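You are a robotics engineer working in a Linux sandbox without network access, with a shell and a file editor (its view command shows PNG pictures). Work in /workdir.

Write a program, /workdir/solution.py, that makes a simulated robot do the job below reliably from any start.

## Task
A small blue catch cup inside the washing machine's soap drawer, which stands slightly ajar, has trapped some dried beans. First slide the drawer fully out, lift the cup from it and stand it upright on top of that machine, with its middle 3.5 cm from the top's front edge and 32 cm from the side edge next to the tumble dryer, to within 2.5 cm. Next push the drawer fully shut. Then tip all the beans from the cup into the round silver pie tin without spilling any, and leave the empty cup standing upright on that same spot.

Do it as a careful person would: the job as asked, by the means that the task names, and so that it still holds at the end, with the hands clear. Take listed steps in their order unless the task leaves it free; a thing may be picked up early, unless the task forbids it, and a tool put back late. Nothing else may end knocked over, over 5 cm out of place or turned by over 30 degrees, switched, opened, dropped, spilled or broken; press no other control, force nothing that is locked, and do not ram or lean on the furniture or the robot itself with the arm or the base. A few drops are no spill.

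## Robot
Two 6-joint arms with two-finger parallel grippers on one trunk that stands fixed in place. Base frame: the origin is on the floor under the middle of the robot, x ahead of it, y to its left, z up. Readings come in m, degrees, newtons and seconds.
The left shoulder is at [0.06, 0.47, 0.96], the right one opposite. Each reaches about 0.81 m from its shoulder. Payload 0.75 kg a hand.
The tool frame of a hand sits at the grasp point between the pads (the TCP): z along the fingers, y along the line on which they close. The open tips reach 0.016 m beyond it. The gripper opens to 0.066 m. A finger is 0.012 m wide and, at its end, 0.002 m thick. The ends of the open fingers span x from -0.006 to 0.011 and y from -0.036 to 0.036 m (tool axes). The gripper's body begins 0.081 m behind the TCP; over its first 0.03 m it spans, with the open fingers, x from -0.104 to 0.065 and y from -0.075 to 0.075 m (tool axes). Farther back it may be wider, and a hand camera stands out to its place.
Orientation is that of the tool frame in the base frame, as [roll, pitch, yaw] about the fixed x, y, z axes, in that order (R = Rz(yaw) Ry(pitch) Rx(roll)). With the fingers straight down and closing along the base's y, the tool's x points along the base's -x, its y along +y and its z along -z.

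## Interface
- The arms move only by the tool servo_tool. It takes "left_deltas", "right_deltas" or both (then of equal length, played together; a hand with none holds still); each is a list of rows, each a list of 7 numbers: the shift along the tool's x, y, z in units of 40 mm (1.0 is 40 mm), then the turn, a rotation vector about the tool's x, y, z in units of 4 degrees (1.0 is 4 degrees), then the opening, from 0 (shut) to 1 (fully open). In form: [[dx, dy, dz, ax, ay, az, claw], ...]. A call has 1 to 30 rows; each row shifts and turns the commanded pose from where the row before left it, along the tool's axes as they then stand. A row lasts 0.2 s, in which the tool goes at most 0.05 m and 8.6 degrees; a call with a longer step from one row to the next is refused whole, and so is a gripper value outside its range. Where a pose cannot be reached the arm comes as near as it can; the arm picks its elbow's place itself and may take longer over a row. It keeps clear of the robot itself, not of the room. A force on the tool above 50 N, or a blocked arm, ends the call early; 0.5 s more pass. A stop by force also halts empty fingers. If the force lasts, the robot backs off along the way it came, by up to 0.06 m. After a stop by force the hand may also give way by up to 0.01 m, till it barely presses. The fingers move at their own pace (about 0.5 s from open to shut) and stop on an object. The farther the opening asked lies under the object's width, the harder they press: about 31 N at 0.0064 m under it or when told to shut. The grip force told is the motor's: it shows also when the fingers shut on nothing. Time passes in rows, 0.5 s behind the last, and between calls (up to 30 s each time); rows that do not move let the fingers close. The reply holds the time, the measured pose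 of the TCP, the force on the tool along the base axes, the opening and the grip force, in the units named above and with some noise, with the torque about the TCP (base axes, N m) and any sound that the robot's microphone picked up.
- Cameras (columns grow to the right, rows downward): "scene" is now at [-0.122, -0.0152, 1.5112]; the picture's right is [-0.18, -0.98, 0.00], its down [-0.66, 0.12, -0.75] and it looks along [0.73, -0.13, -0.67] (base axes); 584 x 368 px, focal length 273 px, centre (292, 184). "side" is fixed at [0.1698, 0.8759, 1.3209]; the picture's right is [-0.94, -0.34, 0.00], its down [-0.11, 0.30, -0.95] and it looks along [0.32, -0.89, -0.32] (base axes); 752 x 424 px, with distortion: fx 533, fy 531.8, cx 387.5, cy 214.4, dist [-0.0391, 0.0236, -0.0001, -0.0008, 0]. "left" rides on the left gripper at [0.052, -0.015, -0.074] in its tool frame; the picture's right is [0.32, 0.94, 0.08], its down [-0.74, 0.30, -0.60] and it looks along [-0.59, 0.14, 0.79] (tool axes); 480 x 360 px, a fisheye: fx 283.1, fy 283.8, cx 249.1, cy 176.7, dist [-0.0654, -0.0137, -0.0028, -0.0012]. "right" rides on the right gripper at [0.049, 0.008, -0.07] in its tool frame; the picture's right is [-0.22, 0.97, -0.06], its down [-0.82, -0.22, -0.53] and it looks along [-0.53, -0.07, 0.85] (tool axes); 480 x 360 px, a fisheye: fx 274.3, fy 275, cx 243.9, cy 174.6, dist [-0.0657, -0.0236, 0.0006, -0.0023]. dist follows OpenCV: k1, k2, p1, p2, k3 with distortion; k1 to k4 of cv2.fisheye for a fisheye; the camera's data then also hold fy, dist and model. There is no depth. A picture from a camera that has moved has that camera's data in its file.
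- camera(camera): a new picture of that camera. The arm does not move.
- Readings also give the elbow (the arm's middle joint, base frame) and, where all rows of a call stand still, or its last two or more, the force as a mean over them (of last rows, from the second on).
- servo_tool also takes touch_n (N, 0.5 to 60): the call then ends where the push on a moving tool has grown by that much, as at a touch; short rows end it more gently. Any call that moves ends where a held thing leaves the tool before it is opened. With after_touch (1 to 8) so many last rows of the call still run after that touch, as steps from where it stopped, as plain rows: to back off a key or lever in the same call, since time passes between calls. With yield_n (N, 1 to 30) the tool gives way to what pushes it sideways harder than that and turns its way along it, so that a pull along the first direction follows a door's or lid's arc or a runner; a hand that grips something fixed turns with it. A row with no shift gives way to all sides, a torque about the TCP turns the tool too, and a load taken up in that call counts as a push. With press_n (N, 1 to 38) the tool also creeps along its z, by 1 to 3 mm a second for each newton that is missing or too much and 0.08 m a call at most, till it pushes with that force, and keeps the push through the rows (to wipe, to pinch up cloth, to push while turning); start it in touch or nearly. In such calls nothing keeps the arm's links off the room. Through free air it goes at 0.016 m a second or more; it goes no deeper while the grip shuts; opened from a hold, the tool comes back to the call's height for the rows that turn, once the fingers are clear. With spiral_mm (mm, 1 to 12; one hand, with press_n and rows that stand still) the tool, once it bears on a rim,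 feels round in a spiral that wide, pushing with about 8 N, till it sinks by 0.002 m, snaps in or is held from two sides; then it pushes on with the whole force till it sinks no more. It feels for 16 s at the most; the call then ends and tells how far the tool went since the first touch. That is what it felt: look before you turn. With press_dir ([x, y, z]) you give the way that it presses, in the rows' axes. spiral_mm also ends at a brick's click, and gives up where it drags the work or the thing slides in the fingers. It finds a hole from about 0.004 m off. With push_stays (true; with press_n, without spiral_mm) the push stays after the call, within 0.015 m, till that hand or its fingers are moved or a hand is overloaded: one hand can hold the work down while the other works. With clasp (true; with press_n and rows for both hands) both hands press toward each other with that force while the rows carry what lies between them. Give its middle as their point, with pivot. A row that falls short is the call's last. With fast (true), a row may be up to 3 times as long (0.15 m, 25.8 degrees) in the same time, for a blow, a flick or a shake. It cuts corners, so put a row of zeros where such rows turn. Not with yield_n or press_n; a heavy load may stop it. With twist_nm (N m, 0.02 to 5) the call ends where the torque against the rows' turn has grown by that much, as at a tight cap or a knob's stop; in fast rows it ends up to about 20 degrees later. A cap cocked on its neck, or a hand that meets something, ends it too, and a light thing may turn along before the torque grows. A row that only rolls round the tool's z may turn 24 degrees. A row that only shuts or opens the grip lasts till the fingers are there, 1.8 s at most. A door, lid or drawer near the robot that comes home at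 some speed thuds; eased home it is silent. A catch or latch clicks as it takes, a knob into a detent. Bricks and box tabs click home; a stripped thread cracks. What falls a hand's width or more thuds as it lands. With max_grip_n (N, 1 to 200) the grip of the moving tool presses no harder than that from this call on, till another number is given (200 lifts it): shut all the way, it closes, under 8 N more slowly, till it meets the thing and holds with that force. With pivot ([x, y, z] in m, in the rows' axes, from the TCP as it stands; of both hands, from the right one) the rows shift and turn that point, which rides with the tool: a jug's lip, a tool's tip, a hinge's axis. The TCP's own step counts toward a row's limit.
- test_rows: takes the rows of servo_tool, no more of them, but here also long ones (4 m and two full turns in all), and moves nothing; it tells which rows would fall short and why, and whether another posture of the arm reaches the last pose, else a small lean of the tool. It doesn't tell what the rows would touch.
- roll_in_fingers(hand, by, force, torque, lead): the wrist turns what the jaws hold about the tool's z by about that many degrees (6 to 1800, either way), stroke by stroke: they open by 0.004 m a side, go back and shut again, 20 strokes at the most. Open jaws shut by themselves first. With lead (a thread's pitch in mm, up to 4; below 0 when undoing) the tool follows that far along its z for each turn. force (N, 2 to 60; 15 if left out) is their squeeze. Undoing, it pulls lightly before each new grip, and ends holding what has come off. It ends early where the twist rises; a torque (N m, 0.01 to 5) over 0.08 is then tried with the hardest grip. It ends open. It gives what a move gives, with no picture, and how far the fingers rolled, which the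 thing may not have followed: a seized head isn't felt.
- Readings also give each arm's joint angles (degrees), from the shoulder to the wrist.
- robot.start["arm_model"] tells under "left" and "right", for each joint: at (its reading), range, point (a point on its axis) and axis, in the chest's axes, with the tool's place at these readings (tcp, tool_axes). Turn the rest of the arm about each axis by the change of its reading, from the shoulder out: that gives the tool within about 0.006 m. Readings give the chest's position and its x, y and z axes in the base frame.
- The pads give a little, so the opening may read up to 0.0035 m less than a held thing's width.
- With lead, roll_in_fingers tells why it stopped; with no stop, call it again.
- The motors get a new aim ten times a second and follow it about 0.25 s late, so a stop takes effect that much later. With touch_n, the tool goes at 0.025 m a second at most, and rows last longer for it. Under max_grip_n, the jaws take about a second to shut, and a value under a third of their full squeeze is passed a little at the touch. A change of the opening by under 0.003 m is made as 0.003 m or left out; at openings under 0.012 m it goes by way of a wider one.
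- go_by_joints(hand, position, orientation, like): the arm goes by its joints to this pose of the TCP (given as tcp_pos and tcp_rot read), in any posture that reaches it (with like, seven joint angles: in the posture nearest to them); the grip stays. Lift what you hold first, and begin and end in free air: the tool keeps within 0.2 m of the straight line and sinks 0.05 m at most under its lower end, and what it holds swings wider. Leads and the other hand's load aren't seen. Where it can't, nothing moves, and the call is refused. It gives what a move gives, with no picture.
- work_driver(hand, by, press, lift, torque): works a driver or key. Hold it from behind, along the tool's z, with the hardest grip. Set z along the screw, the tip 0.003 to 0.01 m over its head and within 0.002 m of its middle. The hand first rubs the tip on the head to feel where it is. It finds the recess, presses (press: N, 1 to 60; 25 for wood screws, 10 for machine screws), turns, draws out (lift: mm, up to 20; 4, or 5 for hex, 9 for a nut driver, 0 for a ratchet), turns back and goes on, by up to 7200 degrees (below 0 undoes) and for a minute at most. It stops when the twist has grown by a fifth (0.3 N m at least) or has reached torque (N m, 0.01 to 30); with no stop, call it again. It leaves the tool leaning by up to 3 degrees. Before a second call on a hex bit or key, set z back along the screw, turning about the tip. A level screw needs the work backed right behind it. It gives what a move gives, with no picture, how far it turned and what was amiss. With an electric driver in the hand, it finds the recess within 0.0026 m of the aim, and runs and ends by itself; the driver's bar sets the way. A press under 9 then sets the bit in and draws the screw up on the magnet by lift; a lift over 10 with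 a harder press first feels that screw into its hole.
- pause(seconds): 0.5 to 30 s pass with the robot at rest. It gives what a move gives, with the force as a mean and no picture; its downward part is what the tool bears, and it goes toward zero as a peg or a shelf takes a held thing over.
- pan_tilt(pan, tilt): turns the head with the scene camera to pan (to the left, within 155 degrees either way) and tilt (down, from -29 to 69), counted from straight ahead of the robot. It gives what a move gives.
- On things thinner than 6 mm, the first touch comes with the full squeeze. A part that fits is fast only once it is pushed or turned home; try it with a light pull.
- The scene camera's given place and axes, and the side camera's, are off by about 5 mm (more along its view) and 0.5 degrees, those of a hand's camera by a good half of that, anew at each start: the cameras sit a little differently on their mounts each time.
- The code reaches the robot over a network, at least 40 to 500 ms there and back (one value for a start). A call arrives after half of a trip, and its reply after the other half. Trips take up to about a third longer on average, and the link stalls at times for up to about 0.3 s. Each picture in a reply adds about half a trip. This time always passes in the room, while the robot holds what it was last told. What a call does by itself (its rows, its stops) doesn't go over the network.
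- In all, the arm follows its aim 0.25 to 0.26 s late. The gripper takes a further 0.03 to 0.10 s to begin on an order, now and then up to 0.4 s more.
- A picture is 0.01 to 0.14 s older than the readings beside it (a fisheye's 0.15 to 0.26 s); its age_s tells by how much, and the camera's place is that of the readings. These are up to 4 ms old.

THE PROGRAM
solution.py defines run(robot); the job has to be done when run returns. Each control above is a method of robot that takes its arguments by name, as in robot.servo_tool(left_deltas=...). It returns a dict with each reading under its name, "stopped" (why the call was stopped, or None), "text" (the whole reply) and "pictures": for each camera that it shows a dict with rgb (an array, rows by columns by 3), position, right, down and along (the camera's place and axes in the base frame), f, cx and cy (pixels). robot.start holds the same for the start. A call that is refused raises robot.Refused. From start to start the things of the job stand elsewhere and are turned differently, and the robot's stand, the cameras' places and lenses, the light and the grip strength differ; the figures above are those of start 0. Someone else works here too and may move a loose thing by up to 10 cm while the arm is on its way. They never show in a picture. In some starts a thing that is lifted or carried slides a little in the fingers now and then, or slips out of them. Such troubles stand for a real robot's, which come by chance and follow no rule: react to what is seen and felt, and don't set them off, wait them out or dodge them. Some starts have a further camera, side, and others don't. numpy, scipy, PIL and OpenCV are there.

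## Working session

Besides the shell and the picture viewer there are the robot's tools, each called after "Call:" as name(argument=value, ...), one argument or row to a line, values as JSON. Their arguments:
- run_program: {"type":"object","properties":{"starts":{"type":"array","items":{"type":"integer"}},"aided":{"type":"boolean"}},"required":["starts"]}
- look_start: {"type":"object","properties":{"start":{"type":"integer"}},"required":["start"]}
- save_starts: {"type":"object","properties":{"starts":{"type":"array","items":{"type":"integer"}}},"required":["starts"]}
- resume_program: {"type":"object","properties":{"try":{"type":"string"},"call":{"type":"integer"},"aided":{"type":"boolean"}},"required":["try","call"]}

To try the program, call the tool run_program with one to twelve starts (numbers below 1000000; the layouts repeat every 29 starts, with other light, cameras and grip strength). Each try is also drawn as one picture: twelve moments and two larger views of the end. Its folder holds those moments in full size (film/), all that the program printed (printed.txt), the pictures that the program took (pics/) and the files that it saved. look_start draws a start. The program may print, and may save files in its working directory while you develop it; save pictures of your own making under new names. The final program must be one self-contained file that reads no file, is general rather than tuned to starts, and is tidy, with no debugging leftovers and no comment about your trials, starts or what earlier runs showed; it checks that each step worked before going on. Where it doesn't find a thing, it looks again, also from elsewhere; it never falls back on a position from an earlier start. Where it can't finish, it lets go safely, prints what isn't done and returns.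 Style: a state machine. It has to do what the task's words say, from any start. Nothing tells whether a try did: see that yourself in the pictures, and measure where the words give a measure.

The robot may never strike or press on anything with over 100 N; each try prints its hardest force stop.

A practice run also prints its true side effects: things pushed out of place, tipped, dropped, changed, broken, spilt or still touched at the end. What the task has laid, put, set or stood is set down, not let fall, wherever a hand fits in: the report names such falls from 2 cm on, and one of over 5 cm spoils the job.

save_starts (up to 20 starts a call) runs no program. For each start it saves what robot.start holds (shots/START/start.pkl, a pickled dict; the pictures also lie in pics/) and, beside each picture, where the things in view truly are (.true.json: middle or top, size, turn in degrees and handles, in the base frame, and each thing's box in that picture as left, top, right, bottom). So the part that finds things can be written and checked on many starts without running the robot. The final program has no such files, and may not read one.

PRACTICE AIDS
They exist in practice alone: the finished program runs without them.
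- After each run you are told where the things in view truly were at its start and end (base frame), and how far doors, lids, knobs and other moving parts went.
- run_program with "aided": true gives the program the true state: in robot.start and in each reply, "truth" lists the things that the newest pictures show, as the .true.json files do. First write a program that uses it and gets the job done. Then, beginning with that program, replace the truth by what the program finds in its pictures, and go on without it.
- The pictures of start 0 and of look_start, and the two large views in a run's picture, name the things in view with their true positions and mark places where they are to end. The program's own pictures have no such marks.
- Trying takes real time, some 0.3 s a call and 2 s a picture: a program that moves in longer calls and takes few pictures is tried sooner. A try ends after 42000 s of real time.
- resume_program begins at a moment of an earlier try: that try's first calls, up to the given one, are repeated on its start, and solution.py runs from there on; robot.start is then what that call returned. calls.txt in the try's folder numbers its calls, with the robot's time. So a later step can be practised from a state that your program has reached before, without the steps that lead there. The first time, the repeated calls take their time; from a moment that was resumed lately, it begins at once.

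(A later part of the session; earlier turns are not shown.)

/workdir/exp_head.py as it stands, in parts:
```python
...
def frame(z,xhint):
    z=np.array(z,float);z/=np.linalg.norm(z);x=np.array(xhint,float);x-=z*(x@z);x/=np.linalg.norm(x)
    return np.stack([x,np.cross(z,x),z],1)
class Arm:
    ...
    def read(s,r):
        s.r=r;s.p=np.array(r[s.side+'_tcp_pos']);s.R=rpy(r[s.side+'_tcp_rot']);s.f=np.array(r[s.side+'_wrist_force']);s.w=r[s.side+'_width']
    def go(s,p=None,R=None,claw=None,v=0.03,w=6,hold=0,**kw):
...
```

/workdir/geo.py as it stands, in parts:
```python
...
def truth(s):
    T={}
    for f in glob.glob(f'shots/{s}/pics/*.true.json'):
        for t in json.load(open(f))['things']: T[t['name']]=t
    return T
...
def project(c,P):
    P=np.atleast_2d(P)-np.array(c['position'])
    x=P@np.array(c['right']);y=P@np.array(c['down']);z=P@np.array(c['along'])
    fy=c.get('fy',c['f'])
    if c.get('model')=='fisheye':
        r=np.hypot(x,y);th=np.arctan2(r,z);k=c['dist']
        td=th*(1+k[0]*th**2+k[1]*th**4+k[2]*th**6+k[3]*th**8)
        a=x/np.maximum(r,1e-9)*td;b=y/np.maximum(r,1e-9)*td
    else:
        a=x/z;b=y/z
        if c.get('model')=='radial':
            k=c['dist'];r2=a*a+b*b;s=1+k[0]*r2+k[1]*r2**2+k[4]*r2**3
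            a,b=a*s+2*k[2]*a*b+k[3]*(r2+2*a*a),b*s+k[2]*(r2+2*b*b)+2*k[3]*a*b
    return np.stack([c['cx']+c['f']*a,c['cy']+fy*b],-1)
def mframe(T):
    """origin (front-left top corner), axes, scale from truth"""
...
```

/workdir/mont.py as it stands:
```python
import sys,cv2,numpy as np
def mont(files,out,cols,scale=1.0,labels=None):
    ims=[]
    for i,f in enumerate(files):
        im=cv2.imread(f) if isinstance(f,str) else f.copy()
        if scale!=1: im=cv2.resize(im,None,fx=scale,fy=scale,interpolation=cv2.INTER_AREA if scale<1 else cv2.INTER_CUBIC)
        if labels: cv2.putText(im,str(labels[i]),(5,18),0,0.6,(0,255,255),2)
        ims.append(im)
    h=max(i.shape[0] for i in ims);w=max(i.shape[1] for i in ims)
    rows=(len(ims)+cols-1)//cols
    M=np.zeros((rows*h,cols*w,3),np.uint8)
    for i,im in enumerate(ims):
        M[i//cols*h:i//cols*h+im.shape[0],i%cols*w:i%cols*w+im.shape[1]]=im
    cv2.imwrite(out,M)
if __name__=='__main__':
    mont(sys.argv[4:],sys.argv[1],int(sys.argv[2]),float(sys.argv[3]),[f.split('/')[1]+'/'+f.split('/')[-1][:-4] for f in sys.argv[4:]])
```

View /workdir/v/a.png

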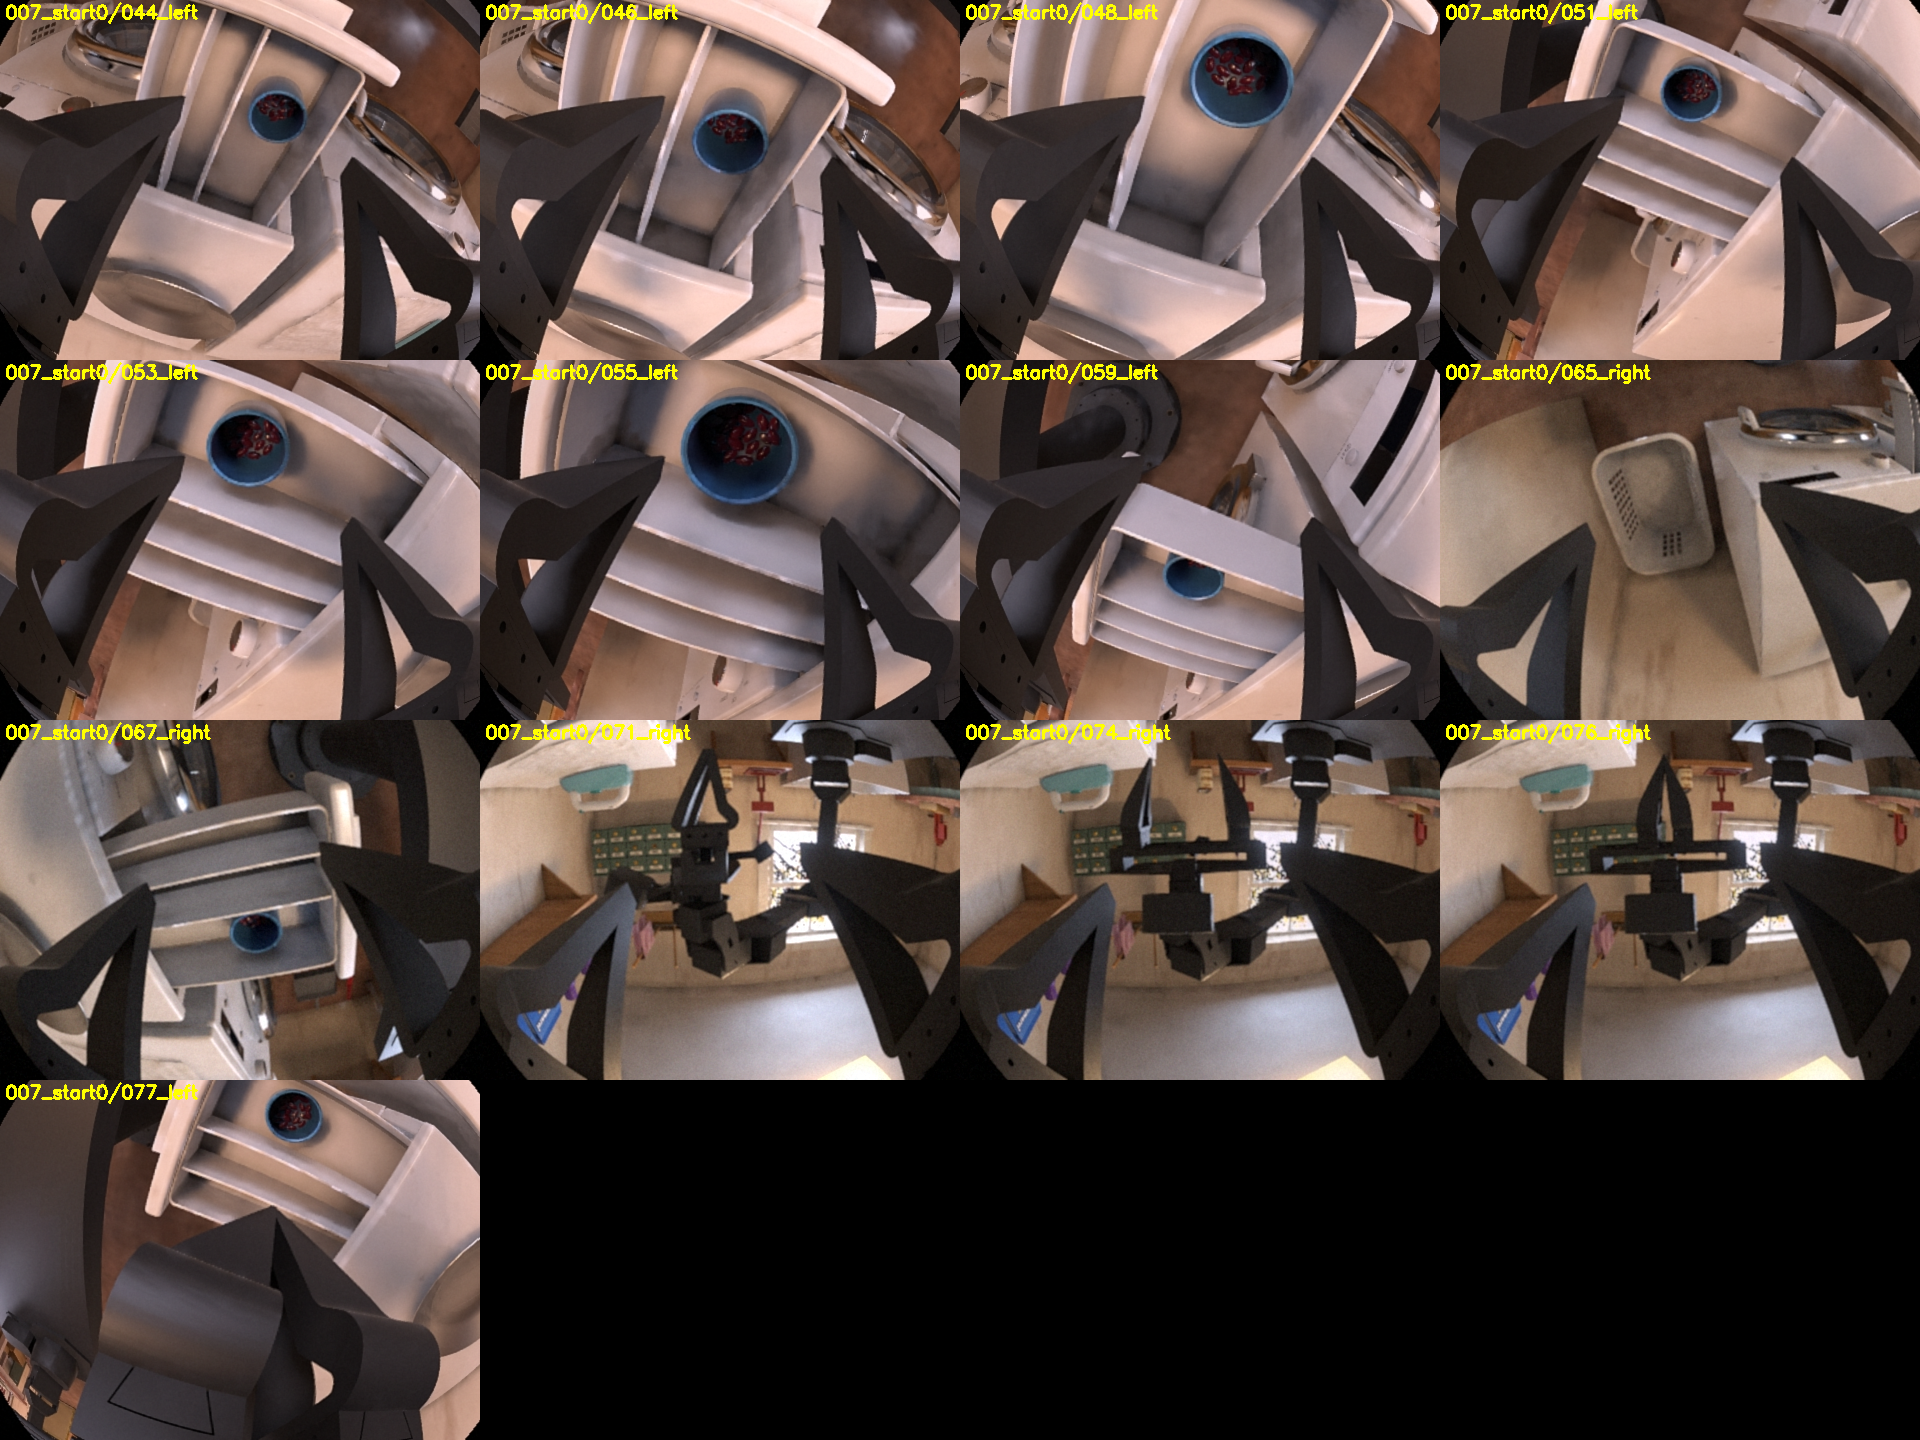

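```bash
cd /workdir && cat >> geo.py <<'E'
def pic(path):
    c=json.load(open(path+'.json'));c['rgb']=cv2.imread(path+'.png')[...,::-1].copy()
    for k in('position','right','down','along'):c[k]=np.array(c[k])
    return c
def ortho(c,o,eu,ev,us,vs,grid=0.02):
    U,V=np.meshgrid(us,vs);P=np.array(o)+U.reshape(-1,1)*np.array(eu)+V.reshape(-1,1)*np.array(ev)
    uv=project(c,P).astype(np.float32).reshape(*U.shape,2)
    a=cv2.remap(c['rgb'],uv[...,0],uv[...,1],cv2.INTER_CUBIC)[...,::-1].copy()
    a=(255*(a/255.)**.7).astype(np.uint8);b=a.copy()
    if grid:
        for g in np.arange(-1,1,grid):
            if min(us)<=g<=max(us):
                i=int(np.argmin(abs(us-g)));cv2.line(b,(i,0),(i,9999),(0,255,255));cv2.putText(a,'%d'%round(g*1000),(i+2,12),0,.4,(0,0,255));cv2.putText(b,'%d'%round(g*1000),(i+2,12),0,.4,(0,0,255))
            if min(vs)<=g<=max(vs):
                i=int(np.argmin(abs(vs-g)));cv2.line(b,(0,i),(9999,i),(0,255,255));cv2.putText(a,'%d'%round(g*1000),(2,i-2),0,.4,(0,0,255));cv2.putText(b,'%d'%round(g*1000),(2,i-2),0,.4,(0,0,255))
    return cv2.addWeighted(a,.7,b,.3,0)
E
python3 - <<'E'
from geo import *
from mont import mont
P='runs/007_start0/pics/'
us=np.arange(-.13,.13,.0004);vs=np.arange(.2,-.06,-.0004)
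a=ortho(pic(P+'071_right'),[.345,.123-.04,1.013],[-1,0,0],[0,0,1],us,vs)
b=ortho(pic(P+'074_right'),[.3476,.12,1.014],[1,0,0],[0,0,1],us,vs)
o,R,k=mframe(truth(0))
c=ortho(pic(P+'063_scene'),o+[0,0,-.035],k*R[:,1],k*R[:,0],np.arange(.02,-.24,-.0004),np.arange(0.01,-.25,-.0004))
mont([a,b,c],'v/a.png',3)
E
```

```text
(no output)
```

View /workdir/v/a.png

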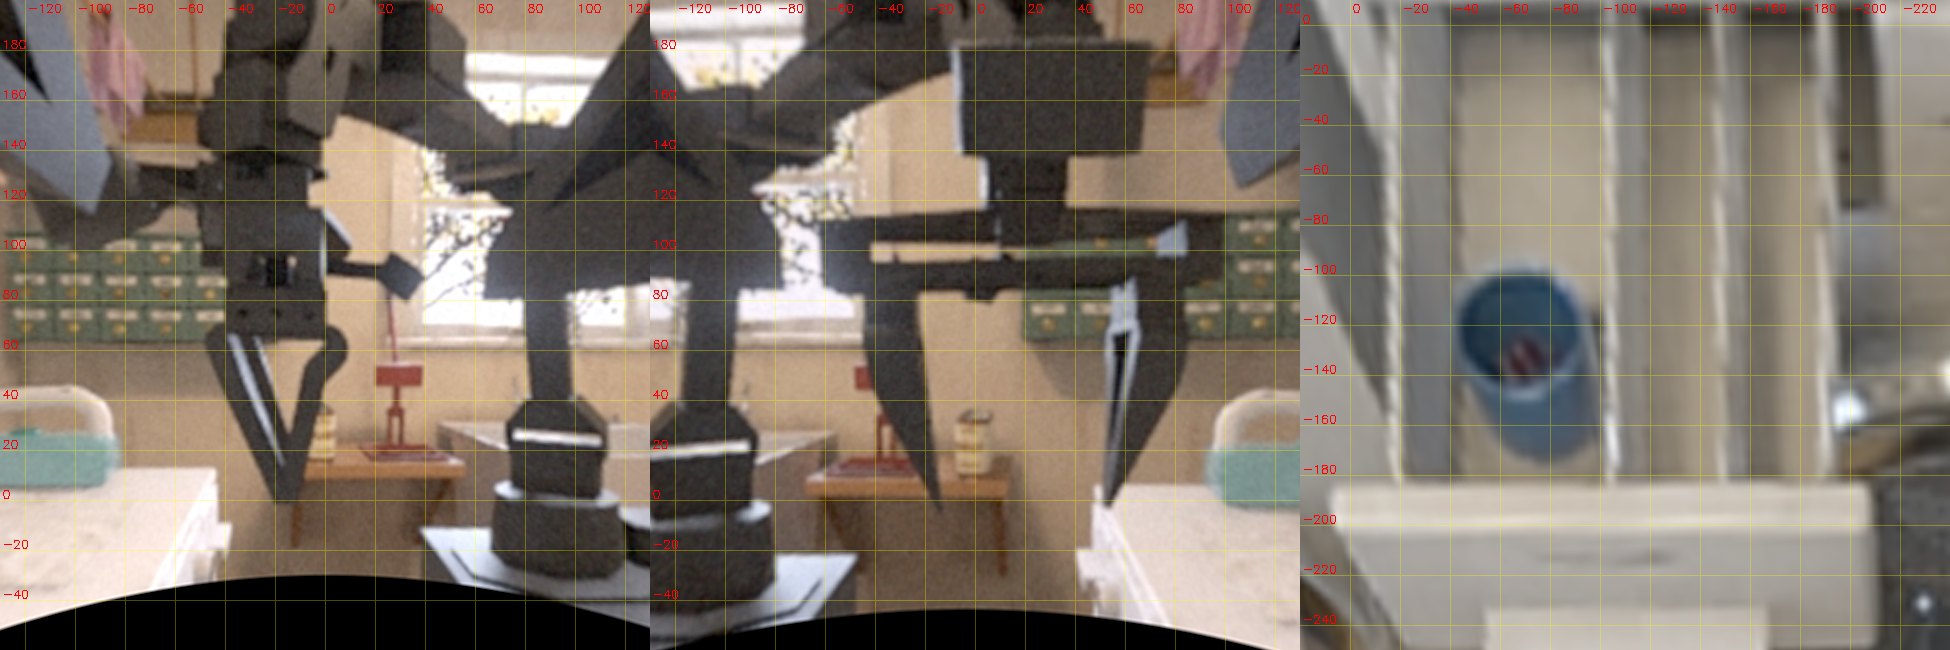

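```bash
cd /workdir && python3 - <<'E'
from geo import *
from mont import mont
P='runs/007_start0/pics/'
o,R,k=mframe(truth(0))
c=pic(P+'064_side')
us=np.arange(.04,-.26,-.0004);vs=np.arange(0.05,-.15,-.0004)
a=ortho(c,o+k*R@[0,-.025,0],k*R[:,0],k*R[:,2],us,vs)
cp=R.T@(c['position']-o)/k
def mark(p,col):
    p=np.array(p);q=cp+(p-cp)*(-.025-cp[1])/(p[1]-cp[1]);cv2.circle(a,(int((.04-q[0])/.0004),int((.05-q[2])/.0004)),2,col,-1)
for t in np.linspace(0,6.28,24): mark([-.105+.0265*np.cos(t),-.0705+.0265*np.sin(t),-.059],(0,0,255))
mark([0,0,0],(255,0,0));mark([-.2331,-.11,-.099],(255,0,0))
print(cp)
cv2.imwrite('v/a.png',a)
A=[]
for s in range(29):
    T=truth(s);o,R,k=mframe(T);f=lambda p:R.T@(np.array(p)-o)/k
    A.append(np.r_[np.degrees(np.arctan2(R[1,0],R[0,0]))-T['washing machine top']['yaw']-90,f(T['washing machine soap drawer']['centre']),f(T['humidity cup']['centre']),f(T.get('washing machine program dial',{'centre':[np.nan]*3})['centre']),f(T.get('washing machine program dial',{'pivot':[np.nan]*3})['pivot']),f(T.get('washing machine power button',{'centre':[np.nan]*3})['centre']),f(T.get('tumble dryer start button',{'centre':[np.nan]*3})['centre'])])
np.set_printoptions(precision=4,suppress=True,linewidth=200)
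print(np.nanmean(A,0));print(np.nanstd(A,0))
E
```

```text
[-0.33425929  0.63330664  0.44566549]
[-0.0065  0.0322 -0.1144 -0.0804  0.0551 -0.0705 -0.0839 -0.0193 -0.295  -0.0735 -0.009  -0.2949 -0.0735 -0.0114 -0.4501 -0.0892 -0.0314  0.0849 -0.0895]
[0.3355 0.0004 0.0004 0.0005 0.0004 0.0004 0.0004 0.0004 0.0004 0.0005 0.0004 0.0004 0.0005 0.0004 0.0004 0.0003 0.0005 0.0004 0.0005]
```

View /workdir/v/a.png

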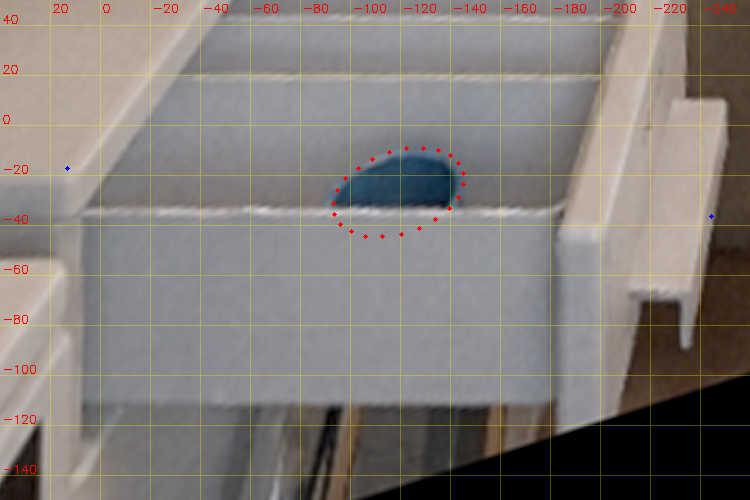

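```bash
cd /workdir
python3 - <<'E'
from geo import *
from mont import mont
ims=[];ms=[]
for f,(u,v) in [('007_start0/pics/048_left',(282,80)),('007_start0/pics/046_left',(250,130)),('003_start0/pics/046_left',(268,95)),('007_start0/pics/067_right',(255,210))]:
    c=pic('runs/'+f);im=cv2.GaussianBlur(c['rgb'].astype(np.float32),(0,0),.8)
    g=im.mean(2);w=np.median(im[(g>np.percentile(g,70))&(im.max(2)<250)],0);im2=im/w
    b=(im2[...,2]-im2[...,0])/(im2[...,2]+im2[...,0]+.1)
    sl=np.s_[max(v-80,0):v+80,u-80:u+80]
    ims.append((255*(c['rgb'][sl][...,::-1]/255)**.7).astype(np.uint8));ms.append(cv2.applyColorMap(np.clip(b[sl]*400+40,0,255).astype(np.uint8),cv2.COLORMAP_JET))
mont(ims+ms,'v/a.png',4,2.4)
E
```

```text
(no output)
```

View /workdir/v/a.png

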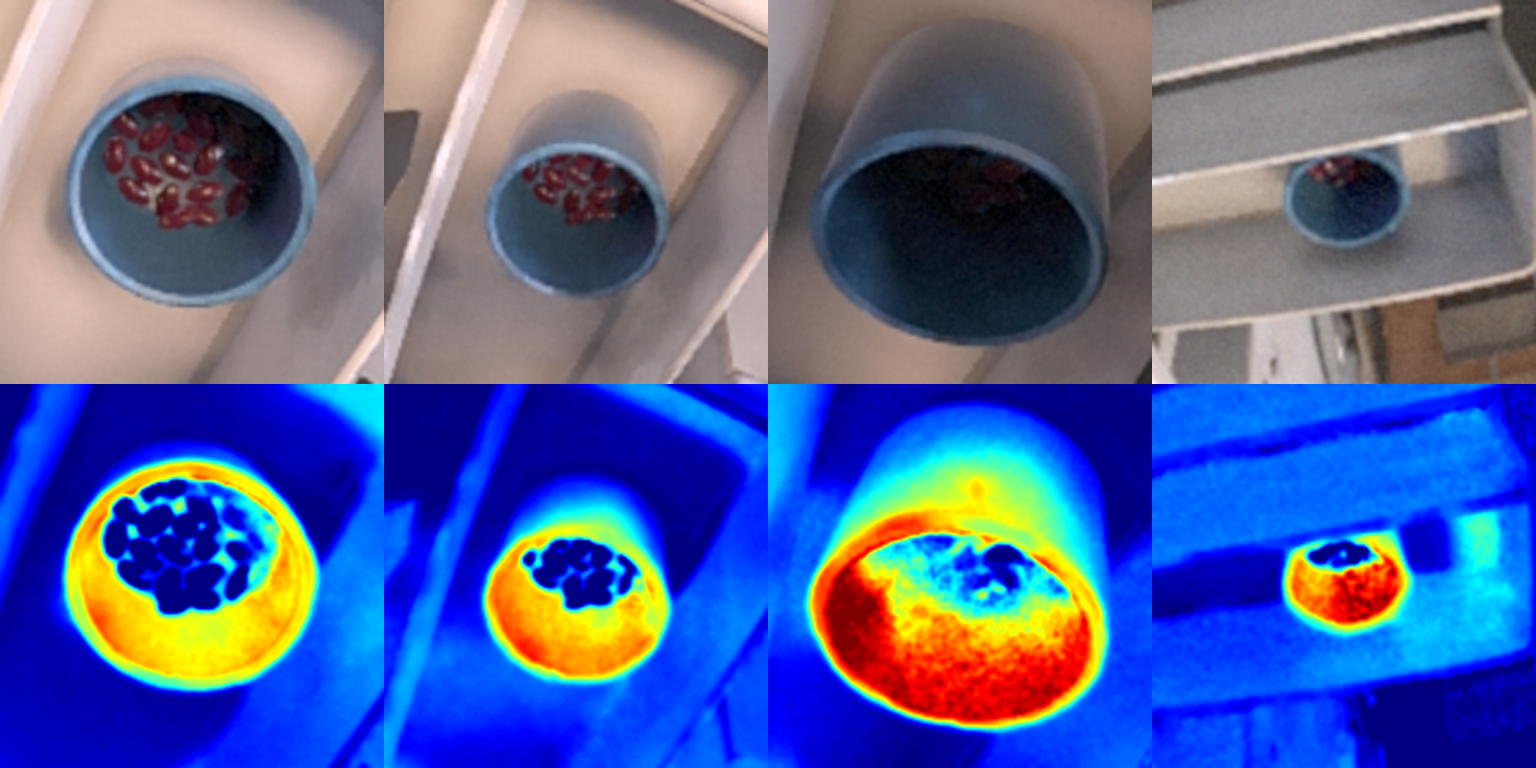

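```bash
mkdir -p /workdir/src && cd /workdir && cat > src/10_vision.py <<'E'
# ---------------------------------------------------------------- geometry helpers

def unit(v):
    v = np.asarray(v, float)
    return v / np.maximum(np.linalg.norm(v, axis=-1, keepdims=True), 1e-12)


def turn(vector):
    """Rotation matrix of a rotation vector given in degrees."""
    return Rotation.from_rotvec(np.asarray(vector, float), degrees=True).as_matrix()


def turn_vector(matrix):
    return Rotation.from_matrix(matrix).as_rotvec(degrees=True)


def angle_between(a, b):
    return float(np.degrees(np.arccos(np.clip(unit(a) @ unit(b), -1, 1))))


def circle(radius, count):
    """Points of a level circle about the origin."""
    a = np.linspace(0, 2 * np.pi, count, endpoint=False)
    return radius * np.stack([np.cos(a), np.sin(a), 0 * a], 1)


def grid(*axes):
    return np.stack(np.meshgrid(*axes, indexing="ij"), -1).reshape(-1, len(axes))


# ---------------------------------------------------------------- pictures

class View:
    """A picture with its camera, and maps of its log brightness and its blueness."""

    def __init__(self, picture):
        self.position = np.array(picture["position"], float)
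        axes = np.stack([picture[k] for k in ("right", "down", "along")], 1)
        self.axes = Rotation.from_matrix(axes).as_matrix()
        self.focal = np.array([picture["f"], picture.get("fy", picture["f"])])
        self.centre = np.array([picture["cx"], picture["cy"]]) - 0.5
        self.bend = picture["dist"] if picture.get("model") == "fisheye" else None
        rgb = cv2.GaussianBlur(np.asarray(picture["rgb"], np.float32), (0, 0), 0.7)
        grey = rgb.mean(2)
        bright = (grey >= np.percentile(grey, 85)) & (grey <= np.percentile(grey, 97))
        self.rgb = rgb / np.maximum(np.median(rgb[bright], 0), 1)
        red, blue = self.rgb[..., 0], self.rgb[..., 2]
        self.light = np.log(self.rgb.mean(2) + 0.12)
        self.blue = (blue - red) / (blue + red + 0.1)
        self.usable = np.zeros(grey.shape, np.float32)
        self.usable[2:-2, 2:-2] = 1

    def _bent(self, angle):
        return angle * (1 + sum(k * angle ** (2 * i + 2) for i, k in enumerate(self.bend)))

    def project(self, points):
        local = (np.asarray(points, float) - self.position) @ self.axes
        across, depth = local[..., :2], local[..., 2:]
        if self.bend is None:
            return self.centre + self.focal * across / np.maximum(depth, 1e-3)
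        angle = np.arctan2(np.linalg.norm(across, axis=-1, keepdims=True), depth)
        radius = self._bent(np.minimum(angle, 1.15)) + 3 * np.maximum(angle - 1.15, 0)
        return self.centre + self.focal * unit(across) * radius

    def rays(self, pixels):
        across = (np.asarray(pixels, float) - self.centre) / self.focal
        radius = np.linalg.norm(across, axis=-1, keepdims=True)
        table = np.linspace(0, 1.3, 200)
        angle = np.arctan(radius) if self.bend is None else np.interp(radius, self._bent(table), table)
        return np.concatenate([unit(across) * np.sin(angle), np.cos(angle)], -1) @ self.axes.T

    def on_level(self, pixels, height):
        rays = self.rays(pixels)
        return self.position + rays * (height - self.position[2]) / np.minimum(rays[..., 2:], -1e-3)


def sample(image, pixels):
    return ndimage.map_coordinates(image, [pixels[..., 1], pixels[..., 0]], order=1, mode="nearest")


def find_edges(view, image, pixels, normals, reach):
    """Offset (px) and strength of the steepest fall of image along each normal."""
    steps = np.arange(-reach - 1.5, reach + 1.51, 0.5)
    probes = pixels[:, None] + normals[:, None] * steps[None, :, None]
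    profile, usable = sample(image, probes), sample(view.usable, probes) > 0.99
    fall = (profile[:, :-4] - profile[:, 4:]) * (usable[:, :-4] & usable[:, 4:])
    steps = steps[2:-2]
    best = 1 + np.argmax((fall * (1 - 0.5 * (steps / (reach + 1)) ** 2))[:, 1:-1], 1)
    before, peak, after = (fall[np.arange(len(fall)), best + i] for i in (-1, 0, 1))
    shift = np.clip(0.5 * (after - before) / np.maximum(2 * peak - before - after, 1e-6), -1, 1)
    return steps[best] + 0.5 * shift, peak


Fit = namedtuple("Fit", "values support seen")


def fit_outline(view, outline, start, spread, reaches):
    """Fit a model's outline to the edges of a picture.

    outline(values) lists (map, faint, points, outer): the map falls by at least faint on the way
    from each point toward its outer neighbour. spread is how far each value may stray from start.
    The result holds, for each part, the share of its visible points that lie on an edge and the
    share of its points that are visible.
    """
    start, spread = np.asarray(start, float), np.asarray(spread, float)
    change = np.zeros(len(start))

    def pixels_of(change):
        return view.project(np.concatenate([part[2] for part in outline(start + change * spread)]))

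    for reach in reaches:
        targets, normals, weights, visible = [], [], [], []
        for image, faint, points, outer in outline(start + change * spread):
            pixels = view.project(points)
            along = unit(np.gradient(pixels, axis=0))
            normal = np.stack([along[:, 1], -along[:, 0]], 1)
            normal *= np.where(np.sum(normal * (view.project(outer) - pixels), 1) < 0, -1, 1)[:, None]
            offset, strength = find_edges(view, image, pixels, normal, reach)
            visible.append(sample(view.usable, pixels) > 0.99)
            weights.append(np.clip(strength / faint - 0.5, 0, 1) * visible[-1])
            targets.append(pixels + normal * offset[:, None])
            normals.append(normal)
        target, normal, weight = (np.concatenate(a) for a in (targets, normals, weights))
        slack = max(0.25 * reach, 0.6)

        def misses(change):
            return np.sum((pixels_of(change) - target) * normal, 1)

        def residuals(change):
            miss = misses(change) / slack
            return np.concatenate([weight * np.sign(miss) * np.sqrt(np.log1p(miss ** 2)), change])

        change = least_squares(residuals, change + 1e-3, diff_step=None, max_nfev=15, ftol=1e-4, x_scale=1.0, method="lm").x
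    on_edge = np.split((np.abs(misses(change)) < 1.2) & (weight > 0.4), np.cumsum([len(v) for v in visible])[:-1])
    support = np.array([hit.sum() / max(seen.sum(), 1) for hit, seen in zip(on_edge, visible)])
    return Fit(start + change * spread, support, np.array([seen.mean() for seen in visible]))
E
python3 - <<'E'
import re
s=open('/workdir/src/10_vision.py').read()
old=s[s.index("        def residuals(change):"):s.index("    on_edge = np.split")]
new='''        for _ in range(5):
            miss = misses(change)
            slopes = np.stack([(misses(change + step) - miss) / 0.01 for step in 0.01 * np.eye(len(start))], 1)
            trust = weight / (slack ** 2 + miss ** 2)
            stiffness = slopes.T @ (slopes * trust[:, None]) + np.eye(len(start))
            change = change - np.linalg.solve(stiffness, slopes.T @ (trust * miss) + change)
'''
open('/workdir/src/10_vision.py','w').write(s.replace(old,new))
E
cat > src/00_head.py <<'E'
from collections import namedtuple

import cv2
import numpy as np
from scipy import ndimage
from scipy.spatial.transform import Rotation

UP = np.array([0.0, 0.0, 1.0])

E
cat src/00_head.py src/10_vision.py > lib.py; python3 - <<'E'
from geo import *
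from lib import *
import lib
np.set_printoptions(precision=1,suppress=True,linewidth=200)
true=np.array([0.370,0.147,0.806])
for f in ['003_start0/pics/041_left','003_start0/pics/044_left','003_start0/pics/046_left']+['007_start0/pics/%03d_left'%i for i in (44,46,48,51,53,55,77)]:
    v=View(pic('runs/'+f));m=(v.blue>.25).astype(np.uint8)
    cs,_=cv2.findContours(m,cv2.RETR_EXTERNAL,cv2.CHAIN_APPROX_NONE);c=cv2.convexHull(max(cs,key=cv2.contourArea))[:,0]
    r=v.rays(c);wide=np.arccos((r@r.T).min());M=cv2.moments(c);mid=v.rays([M['m10']/M['m00'],M['m01']/M['m00']])
    R=.0265*1.02
    p0=v.position+mid*R/np.tan(wide/2)
    def outline(x):
        T=turn([x[3],x[4],0]);C=circle(1,60)@T.T
        return [(v.blue,.06,x[:3]+R*C,x[:3]+1.1*R*C),(-v.light,.1,x[:3]+x[5]*C,x[:3]+1.1*R*C)]
    F=fit_outline(v,outline,[*p0,0,0,R-.0024],[.02,.02,.02,5,5,.001],[6,4,3,2,2])
    d=F.values[:3]-true;u=unit(true-v.position)
    print(f[-8:],'dist %.3f'%np.linalg.norm(true-v.position),'err',d*1000,'along %.1f'%(d@u*1000),'tilt',F.values[3:5],'rin',(F.values[5]*1000).round(1),F.support*100)
E
```

```text
041_left dist 0.231 err [-14.   -4.5   8.4] along -15.2 tilt [-1.   0.9] rin 23.7 [ 86.7 100. ]
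044_left dist 0.167 err [-9.4 -2.9  4.1] along -9.4 tilt [-1.2  1.1] rin 24.1 [80.  98.3]
046_left dist 0.130 err [-12.8  -2.7   3.5] along -11.9 tilt [-0.2 -5.8] rin 25.0 [50.  51.7]
044_left dist 0.276 err [-12.7 -11.8  15.8] along -21.4 tilt [-1.9  0.7] rin 23.3 [ 93.3 100. ]
046_left dist 0.213 err [-10.8  -7.    9.5] along -14.5 tilt [-2.2  0. ] rin 23.7 [86.7 96.7]
048_left dist 0.156 err [-4.  -4.9  8.5] along -9.9 tilt [-2.1  1. ] rin 23.9 [100. 100.]
051_left dist 0.265 err [-4.3 -2.3 19.3] along -17.7 tilt [-0.9  0.8] rin 23.4 [100. 100.]
053_left dist 0.192 err [-2.6 -3.1  9.9] along -8.3 tilt [-3.4 -0. ] rin 23.8 [100. 100.]
055_left dist 0.135 err [-2.  -1.7  7. ] along -6.2 tilt [-1.9  0.2] rin 23.9 [100. 100.]
077_left dist 0.284 err [-5.2 -8.9 14.4] along -14.1 tilt [ 0.5 -6. ] rin 23.4 [100. 100.]
```

```bash
cd /workdir && python3 - <<'E'
from geo import *
from lib import *
np.set_printoptions(precision=3,suppress=True,linewidth=200)
SL=np.array([.06,.47]);SR=np.array([.06,-.47])
for s in range(29):
    T=truth(s);o,R,k=mframe(T)
    cup=(o+k*R@[-.105,-.0705,0])[:2];spot=(o+R@[.035,-.32,0])[:2];tin=np.array(T['pie tin']['centre'][:2]);pl=(o+k*R@[-.04,-.07,0])[:2]
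    n=np.linalg.norm
    print(s,'plate L %.2f | cup L %.3f R %.3f | spot L %.3f R %.3f | tin L %.3f R %.3f'%(n(pl-SL),n(cup-SL),n(cup-SR),n(spot-SL),n(spot-SR),n(tin-SL),n(tin-SR)),'<<' if n(cup-SR)>.66 else '')
def fingers(w):
    s=np.linspace(0,.09,46);lo=np.interp(s,[0,.062,.07,.09],[-.005,-.031,-.026,-.022]);hi=np.interp(s,[0,.045,.052,.06,.068,.072,.09],[.005,.016,.024,.027,.024,.018,.018])
    inn=np.interp(s,[0,.09],[0,.007]);out=np.interp(s,[0,.04,.06,.09],[.002,.022,.029,.029]);P=[]
    for a in np.linspace(0,1,12):
        for b in np.linspace(0,1,6):
            for sg in(-1,1):P.append(np.stack([lo+a*(hi-lo),sg*(w/2+inn+b*(out-inn)),.016-s],1))
    return np.concatenate(P)
def clear(P):
    d=1
    for lo,hi in [([-.19,-.026,-.11],[0,-.024,-.033]),([-.19,-.112,-.11],[0,-.110,-.033]),([-.208,-.218,-.12],[-.19,0,-.026])]:
        q=np.maximum(np.array(lo)-P,P-hi);d=min(d,(np.linalg.norm(np.maximum(q,0),axis=1)+np.minimum(q.max(1),0)).min())
    return d
c=np.array([-.105,-.0705,-.059])
for name,toward in (('R',unit([-.5,-.87,0])),):
  for kind,w,off in (('outer',.066,0),('rim',.016,.0265),('rim-',.016,-.0265)):
    F=fingers(w);res=[]
    for az in range(180,300,10):
        h=np.array([np.cos(np.radians(az)),np.sin(np.radians(az)),0])
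        for al in range(0,50,2):
            z=-UP*np.cos(np.radians(al))-h*np.sin(np.radians(al));y=np.cross(h,UP);x=np.cross(y,z);Rm=np.stack([x,y,z],1)
            tcp=c-UP*.008+y*off-z*.008
            res.append((az,al,clear(tcp+F@Rm.T),(tcp-z*.2-c)@toward))
    res=np.array(res)
    for m in(.003,.006,.009):
        ok=res[res[:,2]>m]
        if len(ok):print(kind,m,ok[np.argmax(ok[:,3])])
E
```

```text
0 plate L 0.50 | cup L 0.448 R 0.692 | spot L 0.727 R 0.573 | tin L 0.722 R 0.832 <<
1 plate L 0.49 | cup L 0.430 R 0.744 | spot L 0.700 R 0.613 | tin L 0.704 R 0.875 <<
2 plate L 0.43 | cup L 0.377 R 0.774 | spot L 0.649 R 0.640 | tin L 0.702 R 0.902 <<
3 plate L 0.52 | cup L 0.485 R 0.637 | spot L 0.771 R 0.558 | tin L 0.678 R 0.780 
4 plate L 0.52 | cup L 0.469 R 0.647 | spot L 0.747 R 0.508 | tin L 0.635 R 0.709 
5 plate L 0.51 | cup L 0.471 R 0.650 | spot L 0.756 R 0.570 | tin L 0.628 R 0.735 
6 plate L 0.54 | cup L 0.497 R 0.699 | spot L 0.779 R 0.634 | tin L 0.699 R 0.822 <<
7 plate L 0.61 | cup L 0.568 R 0.584 | spot L 0.849 R 0.499 | tin L 0.826 R 0.741 
8 plate L 0.66 | cup L 0.611 R 0.587 | spot L 0.892 R 0.529 | tin L 0.766 R 0.706 
9 plate L 0.50 | cup L 0.459 R 0.664 | spot L 0.744 R 0.582 | tin L 0.718 R 0.826 <<
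10 plate L 0.60 | cup L 0.557 R 0.566 | spot L 0.840 R 0.471 | tin L 0.797 R 0.705 
11 plate L 0.53 | cup L 0.486 R 0.656 | spot L 0.767 R 0.550 | tin L 0.672 R 0.728 
12 plate L 0.58 | cup L 0.537 R 0.609 | spot L 0.818 R 0.507 | tin L 0.795 R 0.732 
13 plate L 0.55 | cup L 0.511 R 0.645 | spot L 0.796 R 0.590 | tin L 0.696 R 0.747 
14 plate L 0.52 | cup L 0.475 R 0.698 | spot L 0.755 R 0.613 | tin L 0.711 R 0.834 <<
15 plate L 0.46 | cup L 0.414 R 0.692 | spot L 0.697 R 0.577 | tin L 0.737 R 0.836 <<
16 plate L 0.57 | cup L 0.515 R 0.703 | spot L 0.784 R 0.590 | tin L 0.700 R 0.796 <<
17 plate L 0.52 | cup L 0.477 R 0.656 | spot L 0.756 R 0.536 | tin L 0.726 R 0.766 
18 plate L 0.54 | cup L 0.491 R 0.650 | spot L 0.771 R 0.542 | tin L 0.714 R 0.738 
19 plate L 0.56 | cup L 0.520 R 0.601 | spot L 0.806 R 0.530 | tin L 0.707 R 0.702 
20 plate L 0.56 | cup L 0.519 R 0.643 | spot L 0.804 R 0.585 | tin L 0.734 R 0.795 
21 plate L 0.59 | cup L 0.552 R 0.562 | spot L 0.836 R 0.478 | tin L 0.736 R 0.640 
22 plate L 0.48 | cup L 0.435 R 0.671 | spot L 0.717 R 0.552 | tin L 0.630 R 0.761 <<
23 plate L 0.63 | cup L 0.586 R 0.562 | spot L 0.869 R 0.488 | tin L 0.847 R 0.706 
24 plate L 0.55 | cup L 0.509 R 0.609 | spot L 0.792 R 0.506 | tin L 0.701 R 0.685 
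25 plate L 0.56 | cup L 0.509 R 0.629 | spot L 0.789 R 0.517 | tin L 0.678 R 0.721 
26 plate L 0.61 | cup L 0.571 R 0.553 | spot L 0.854 R 0.458 | tin L 0.832 R 0.682 
27 plate L 0.70 | cup L 0.633 R 0.683 | spot L 0.808 R 0.448 | tin L 0.973 R 0.670 <<
28 plate L 0.56 | cup L 0.516 R 0.623 | spot L 0.797 R 0.515 | tin L 0.706 R 0.726 
outer 0.003 [270.     16.      0.005   0.05 ]
outer 0.006 [270.     14.      0.006   0.044]
outer 0.009 [270.     10.      0.01    0.031]
rim 0.003 [240.     18.      0.003   0.064]
rim 0.006 [270.     14.      0.006   0.057]
rim 0.009 [270.     10.      0.01    0.045]
rim- 0.003 [270.     16.      0.005   0.037]
rim- 0.006 [270.     14.      0.006   0.03 ]
rim- 0.009 [270.     10.      0.01    0.018]
```

```bash
cd /workdir
python3 - <<'E'
from geo import *
from lib import *
for z in(.833,.813):
    v=View(pic('shots/1/pics/000_scene'));print(v.on_level(np.array([[170,245.5],[440,257.5],[502,259]]),z))
E
cp exp_head.py solution.py; cat >> solution.py <<'E'
def run(robot):
    L=Arm(robot,'left');Rr=Arm(robot,'right');L.cp=L.cp+[-.001,-.0035,.0102]
    D=frame([0,0,-1],[-1,0,0]);Dy=frame([0,0,-1],[0,1,0])
    def cup(cam='left'):
        r=robot.camera(camera=cam);print([t for t in r['truth'] if 'cup' in t['name']])
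    c=np.array([.370,.147,.806])
    L.go(c+[0,0,.07],Dy,claw=1)
    L.go(c+[0,0,.025],v=.01);cup()
    L.go(c+[0,0,-.022],v=.005,touch_n=8);cup()
    r=L.go(claw=0,max_grip_n=10);cup();print(r['text'][:400])
    L.go(c+[0,0,.10],v=.015);cup()
    L.go([.09,.03,.90],v=.02);cup();cup('side')
    r=L.go([.09,.03,.82],v=.005,touch_n=4);cup();print(r['text'][:600])
    L.cp=L.p.copy();L.go();L.go(claw=1);cup()
    L.go(L.cp+[0,0,.08],v=.01);cup()
    L.go([.3,.47,1.1],D);robot.pan_tilt(pan=-5,tilt=55);cup('scene')
    Rr.go([.09,.03,.97],frame([0,0,-1],[0,-1,0]));cup('right');cup('side')
E
```

```text
[[ 0.18030577  0.38587053  0.833     ]
 [ 0.17662099 -0.41969826  0.833     ]
 [ 0.17967682 -0.59896159  0.833     ]]
[[ 0.18952657  0.39733547  0.813     ]
 [ 0.18573134 -0.43238107  0.813     ]
 [ 0.18887876 -0.61701799  0.813     ]]
```

Call:
resume_program(
  try="003_start0",
  call=34,
  aided=true,
)

```text
start 0: the program ran to its end; ended at 64 s after 25 calls; force stops 0; side effects: wick cup is still touched; picture: runs/008_start0/film.png
truly, at the start (base frame, m): washing machine soap drawer middle [0.51, 0.097, 0.784], slid to 0.0408 (shut 0.0, open 0.204); humidity cup middle [0.535, 0.141, 0.78], turned 178.0 degrees; washing machine top top [0.744, -0.103, 0.866], turned -92.0 degrees; pie tin middle [0.674, 0.091, 0.885], turned 115.0 degrees; washing machine program dial middle [0.449, -0.085, 0.791], turned to -0.0 degrees (shut 0.0, open 315.0); tumble dryer start button middle [0.453, 0.303, 0.775], slid to -0.0 (shut 0.0, open 0.002); washing machine power button middle [0.451, -0.244, 0.775], slid to -0.0 (shut 0.0, open 0.002)
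truly, at the end (base frame, m): washing machine soap drawer middle [0.346, 0.104, 0.784], slid to 0.2041 (shut 0.0, open 0.204); humidity cup middle [0.101, 0.035, 0.859], turned 178.0 degrees; washing machine top top [0.744, -0.103, 0.866], turned -92.0 degrees; pie tin middle [0.674, 0.091, 0.885], turned 115.0 degrees; tumble dryer program dial middle [0.456, 0.568, 0.791], turned to -0.0 degrees (shut 0.0, open 315.0); tumble dryer start button middle [0.453, 0.303, 0.775], slid to -0.0 (shut 0.0, open 0.002); washing machine program dial middle [0.449, -0.085, 0.791], turned to -0.0 degrees (shut 0.0, open 315.0)
truly, parts that move: washing machine soap drawer slides from 0 (shut) to 204 (open) mm: 40.8 at the start, 40.8 to 204.1 on the way, 204.1 at the end; washing machine program dial turns from 0 (shut) to 315 (open) degrees: -0 at the start, -0 to -0 on the way, -0 at the end; tumble dryer start button slides from 0 (shut) to 2 (open) mm: -0 at the start, -0 to -0 on the way, -0 at the end; washing machine power button slides from 0 (shut) to 2 (open) mm: -0 at the start, -0 to -0 on the way, -0 at the end; tumble dryer program dial turns from 0 (shut) to 315 (open) degrees: -0 at the start, -0 to -0 on the way, -0 at the end; washing machine door turns from 0 (shut) to 130 (open) degrees: 0 at the start, 0 to 0 on the way, 0 at the end; washing machine start button slides from 0 (shut) to 2 (open) mm: -0 at the start, -0 to -0 on the way, -0 at the end
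.3 n 17 err mm [  1.9   2.3 115.8] deg [-1.9 -1.7 -0.4] F [ 0.6  4.6 -3.5] w 0.0563 9.4 q [86.6, 17.4, 0.0, 90.6, -1.7, 70.0, -3.3] stopped in row 3 (left hand): the force on the tool changed by as much as was asked; the commanded pose now lies on the row's line, as far along as the tool got []
[{'name': 'humidity cup', 'centre': [0.1, 0.035, 0.898], 'size': [0.057, 0.054, 0.051], 'yaw': 178.0, 'tilt': 3, 'foot_top_z': [0.871, 0.926]}]
t: 48.3
left_tcp_pos: [0.0919, 0.0323, 0.9358]
left_tcp_rot: [178.3, 1.9, 89.6]
left_wrist_force: [0.6, 4.6, -3.5]
left_wrist_torque: [-0.44, 0.1, -0.03]
left_width: 0.0563
left_finger_force: 9.4
left_joint angles: [86.6, 17.4, 0.0, 90.6, -1.7, 70.0, -3.3]
left_elbow: [0.0688, 0.3241, 1.2281]
right_tcp_pos: [0.3033, -0.4716, 1.1455]
right_tcp_rot: [178.9, -0.5, 179.9]
right_wrist_force: [-3.6, -0.9, -3.8]
right_wrist_torque: [0.09, -0.31, -0.02]
right_width: 0.0659
right_finger_force: 0.0
right_joint angles: [-1.3, -19.4, 0.0, 93.4, 1.2, 106.5, -0.9]
right_elbow: [0.0172, -0.469, 1.2631]
left 
left t 49.3 n 1 err mm [0. 0. 0.] deg [-1.9 -1.7 -0.4] F [ 1.1  2.7 -2.3] w 0.0563 8.4 q [86.6, 17.4, 0.0, 90.6, -1.7, 70.0, -3.3] None []
left t 50.3 n 1 err mm [-0.6  0.7  0.7] deg [-1.6 -1.8 -0.4] F [-0.2 12.1 -5.4] w 0.0659 0.1 q [86.7, 17.4, 0.0, 90.5, -1.8, 70.4, -3.2] None []
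[{'name': 'humidity cup', 'centre': [0.101, 0.035, 0.859], 'size': [0.057, 0.054, 0.051], 'yaw': 178.0, 'tilt': 0, 'foot_top_z': [0.833, 0.884]}]
left t 53.0 n 9 err mm [ -2.    1.6 -11.3] deg [-0.3 -1.8 -0.2] F [ 1.1  0.  -8.9] w 0.0659 0.1 q [86.9, 15.4, 0.0, 80.2, -1.8, 84.1, -3.1] None []
[{'name': 'humidity cup', 'centre': [0.101, 0.035, 0.859], 'size': [0.057, 0.054, 0.051], 'yaw': 178.0, 'tilt': 0, 'foot_top_z': [0.833, 0.884]}]
left t 57.3 n 17 err mm [-5.9  3.2 -9.6] deg [-3.  -1.2 -0.6] F [-8.3 -1.  -9.8] w 0.0659 0.0 q [-3.4, -24.0, 0.0, 108.0, 3.1, 95.1, -3.8] None []
[{'name': 'humidity cup', 'centre': [0.101, 0.035, 0.859], 'size': [0.057, 0.054, 0.051], 'yaw': 178.0, 'tilt': 0, 'foot_top_z': [0.833, 0.884]}]
right t 63.5 n 20 err mm [ 1.6 -2.9 -5.7] deg [-1.  -0.4 -0.3] F [ -1.3 -24.5  -5.6] w 0.0659 0.0 q [86.5, 30.2, 0.0, 64.6, -0.4, 86.2, -3.2] None []
[{'name': 'humidity cup', 'centre': [0.101, 0.035, 0.859], 'size': [0.057, 0.054, 0.051], 'yaw': 178.0, 'tilt': 0, 'foot_top_z': [0.833, 0.884]}]
[{'name': 'humidity cup', 'centre': [0.101, 0.035, 0.859], 'size': [0.057, 0.054, 0.051], 'yaw': 178.0, 'tilt': 0, 'foot_top_z': [0.833, 0.884]}]
```

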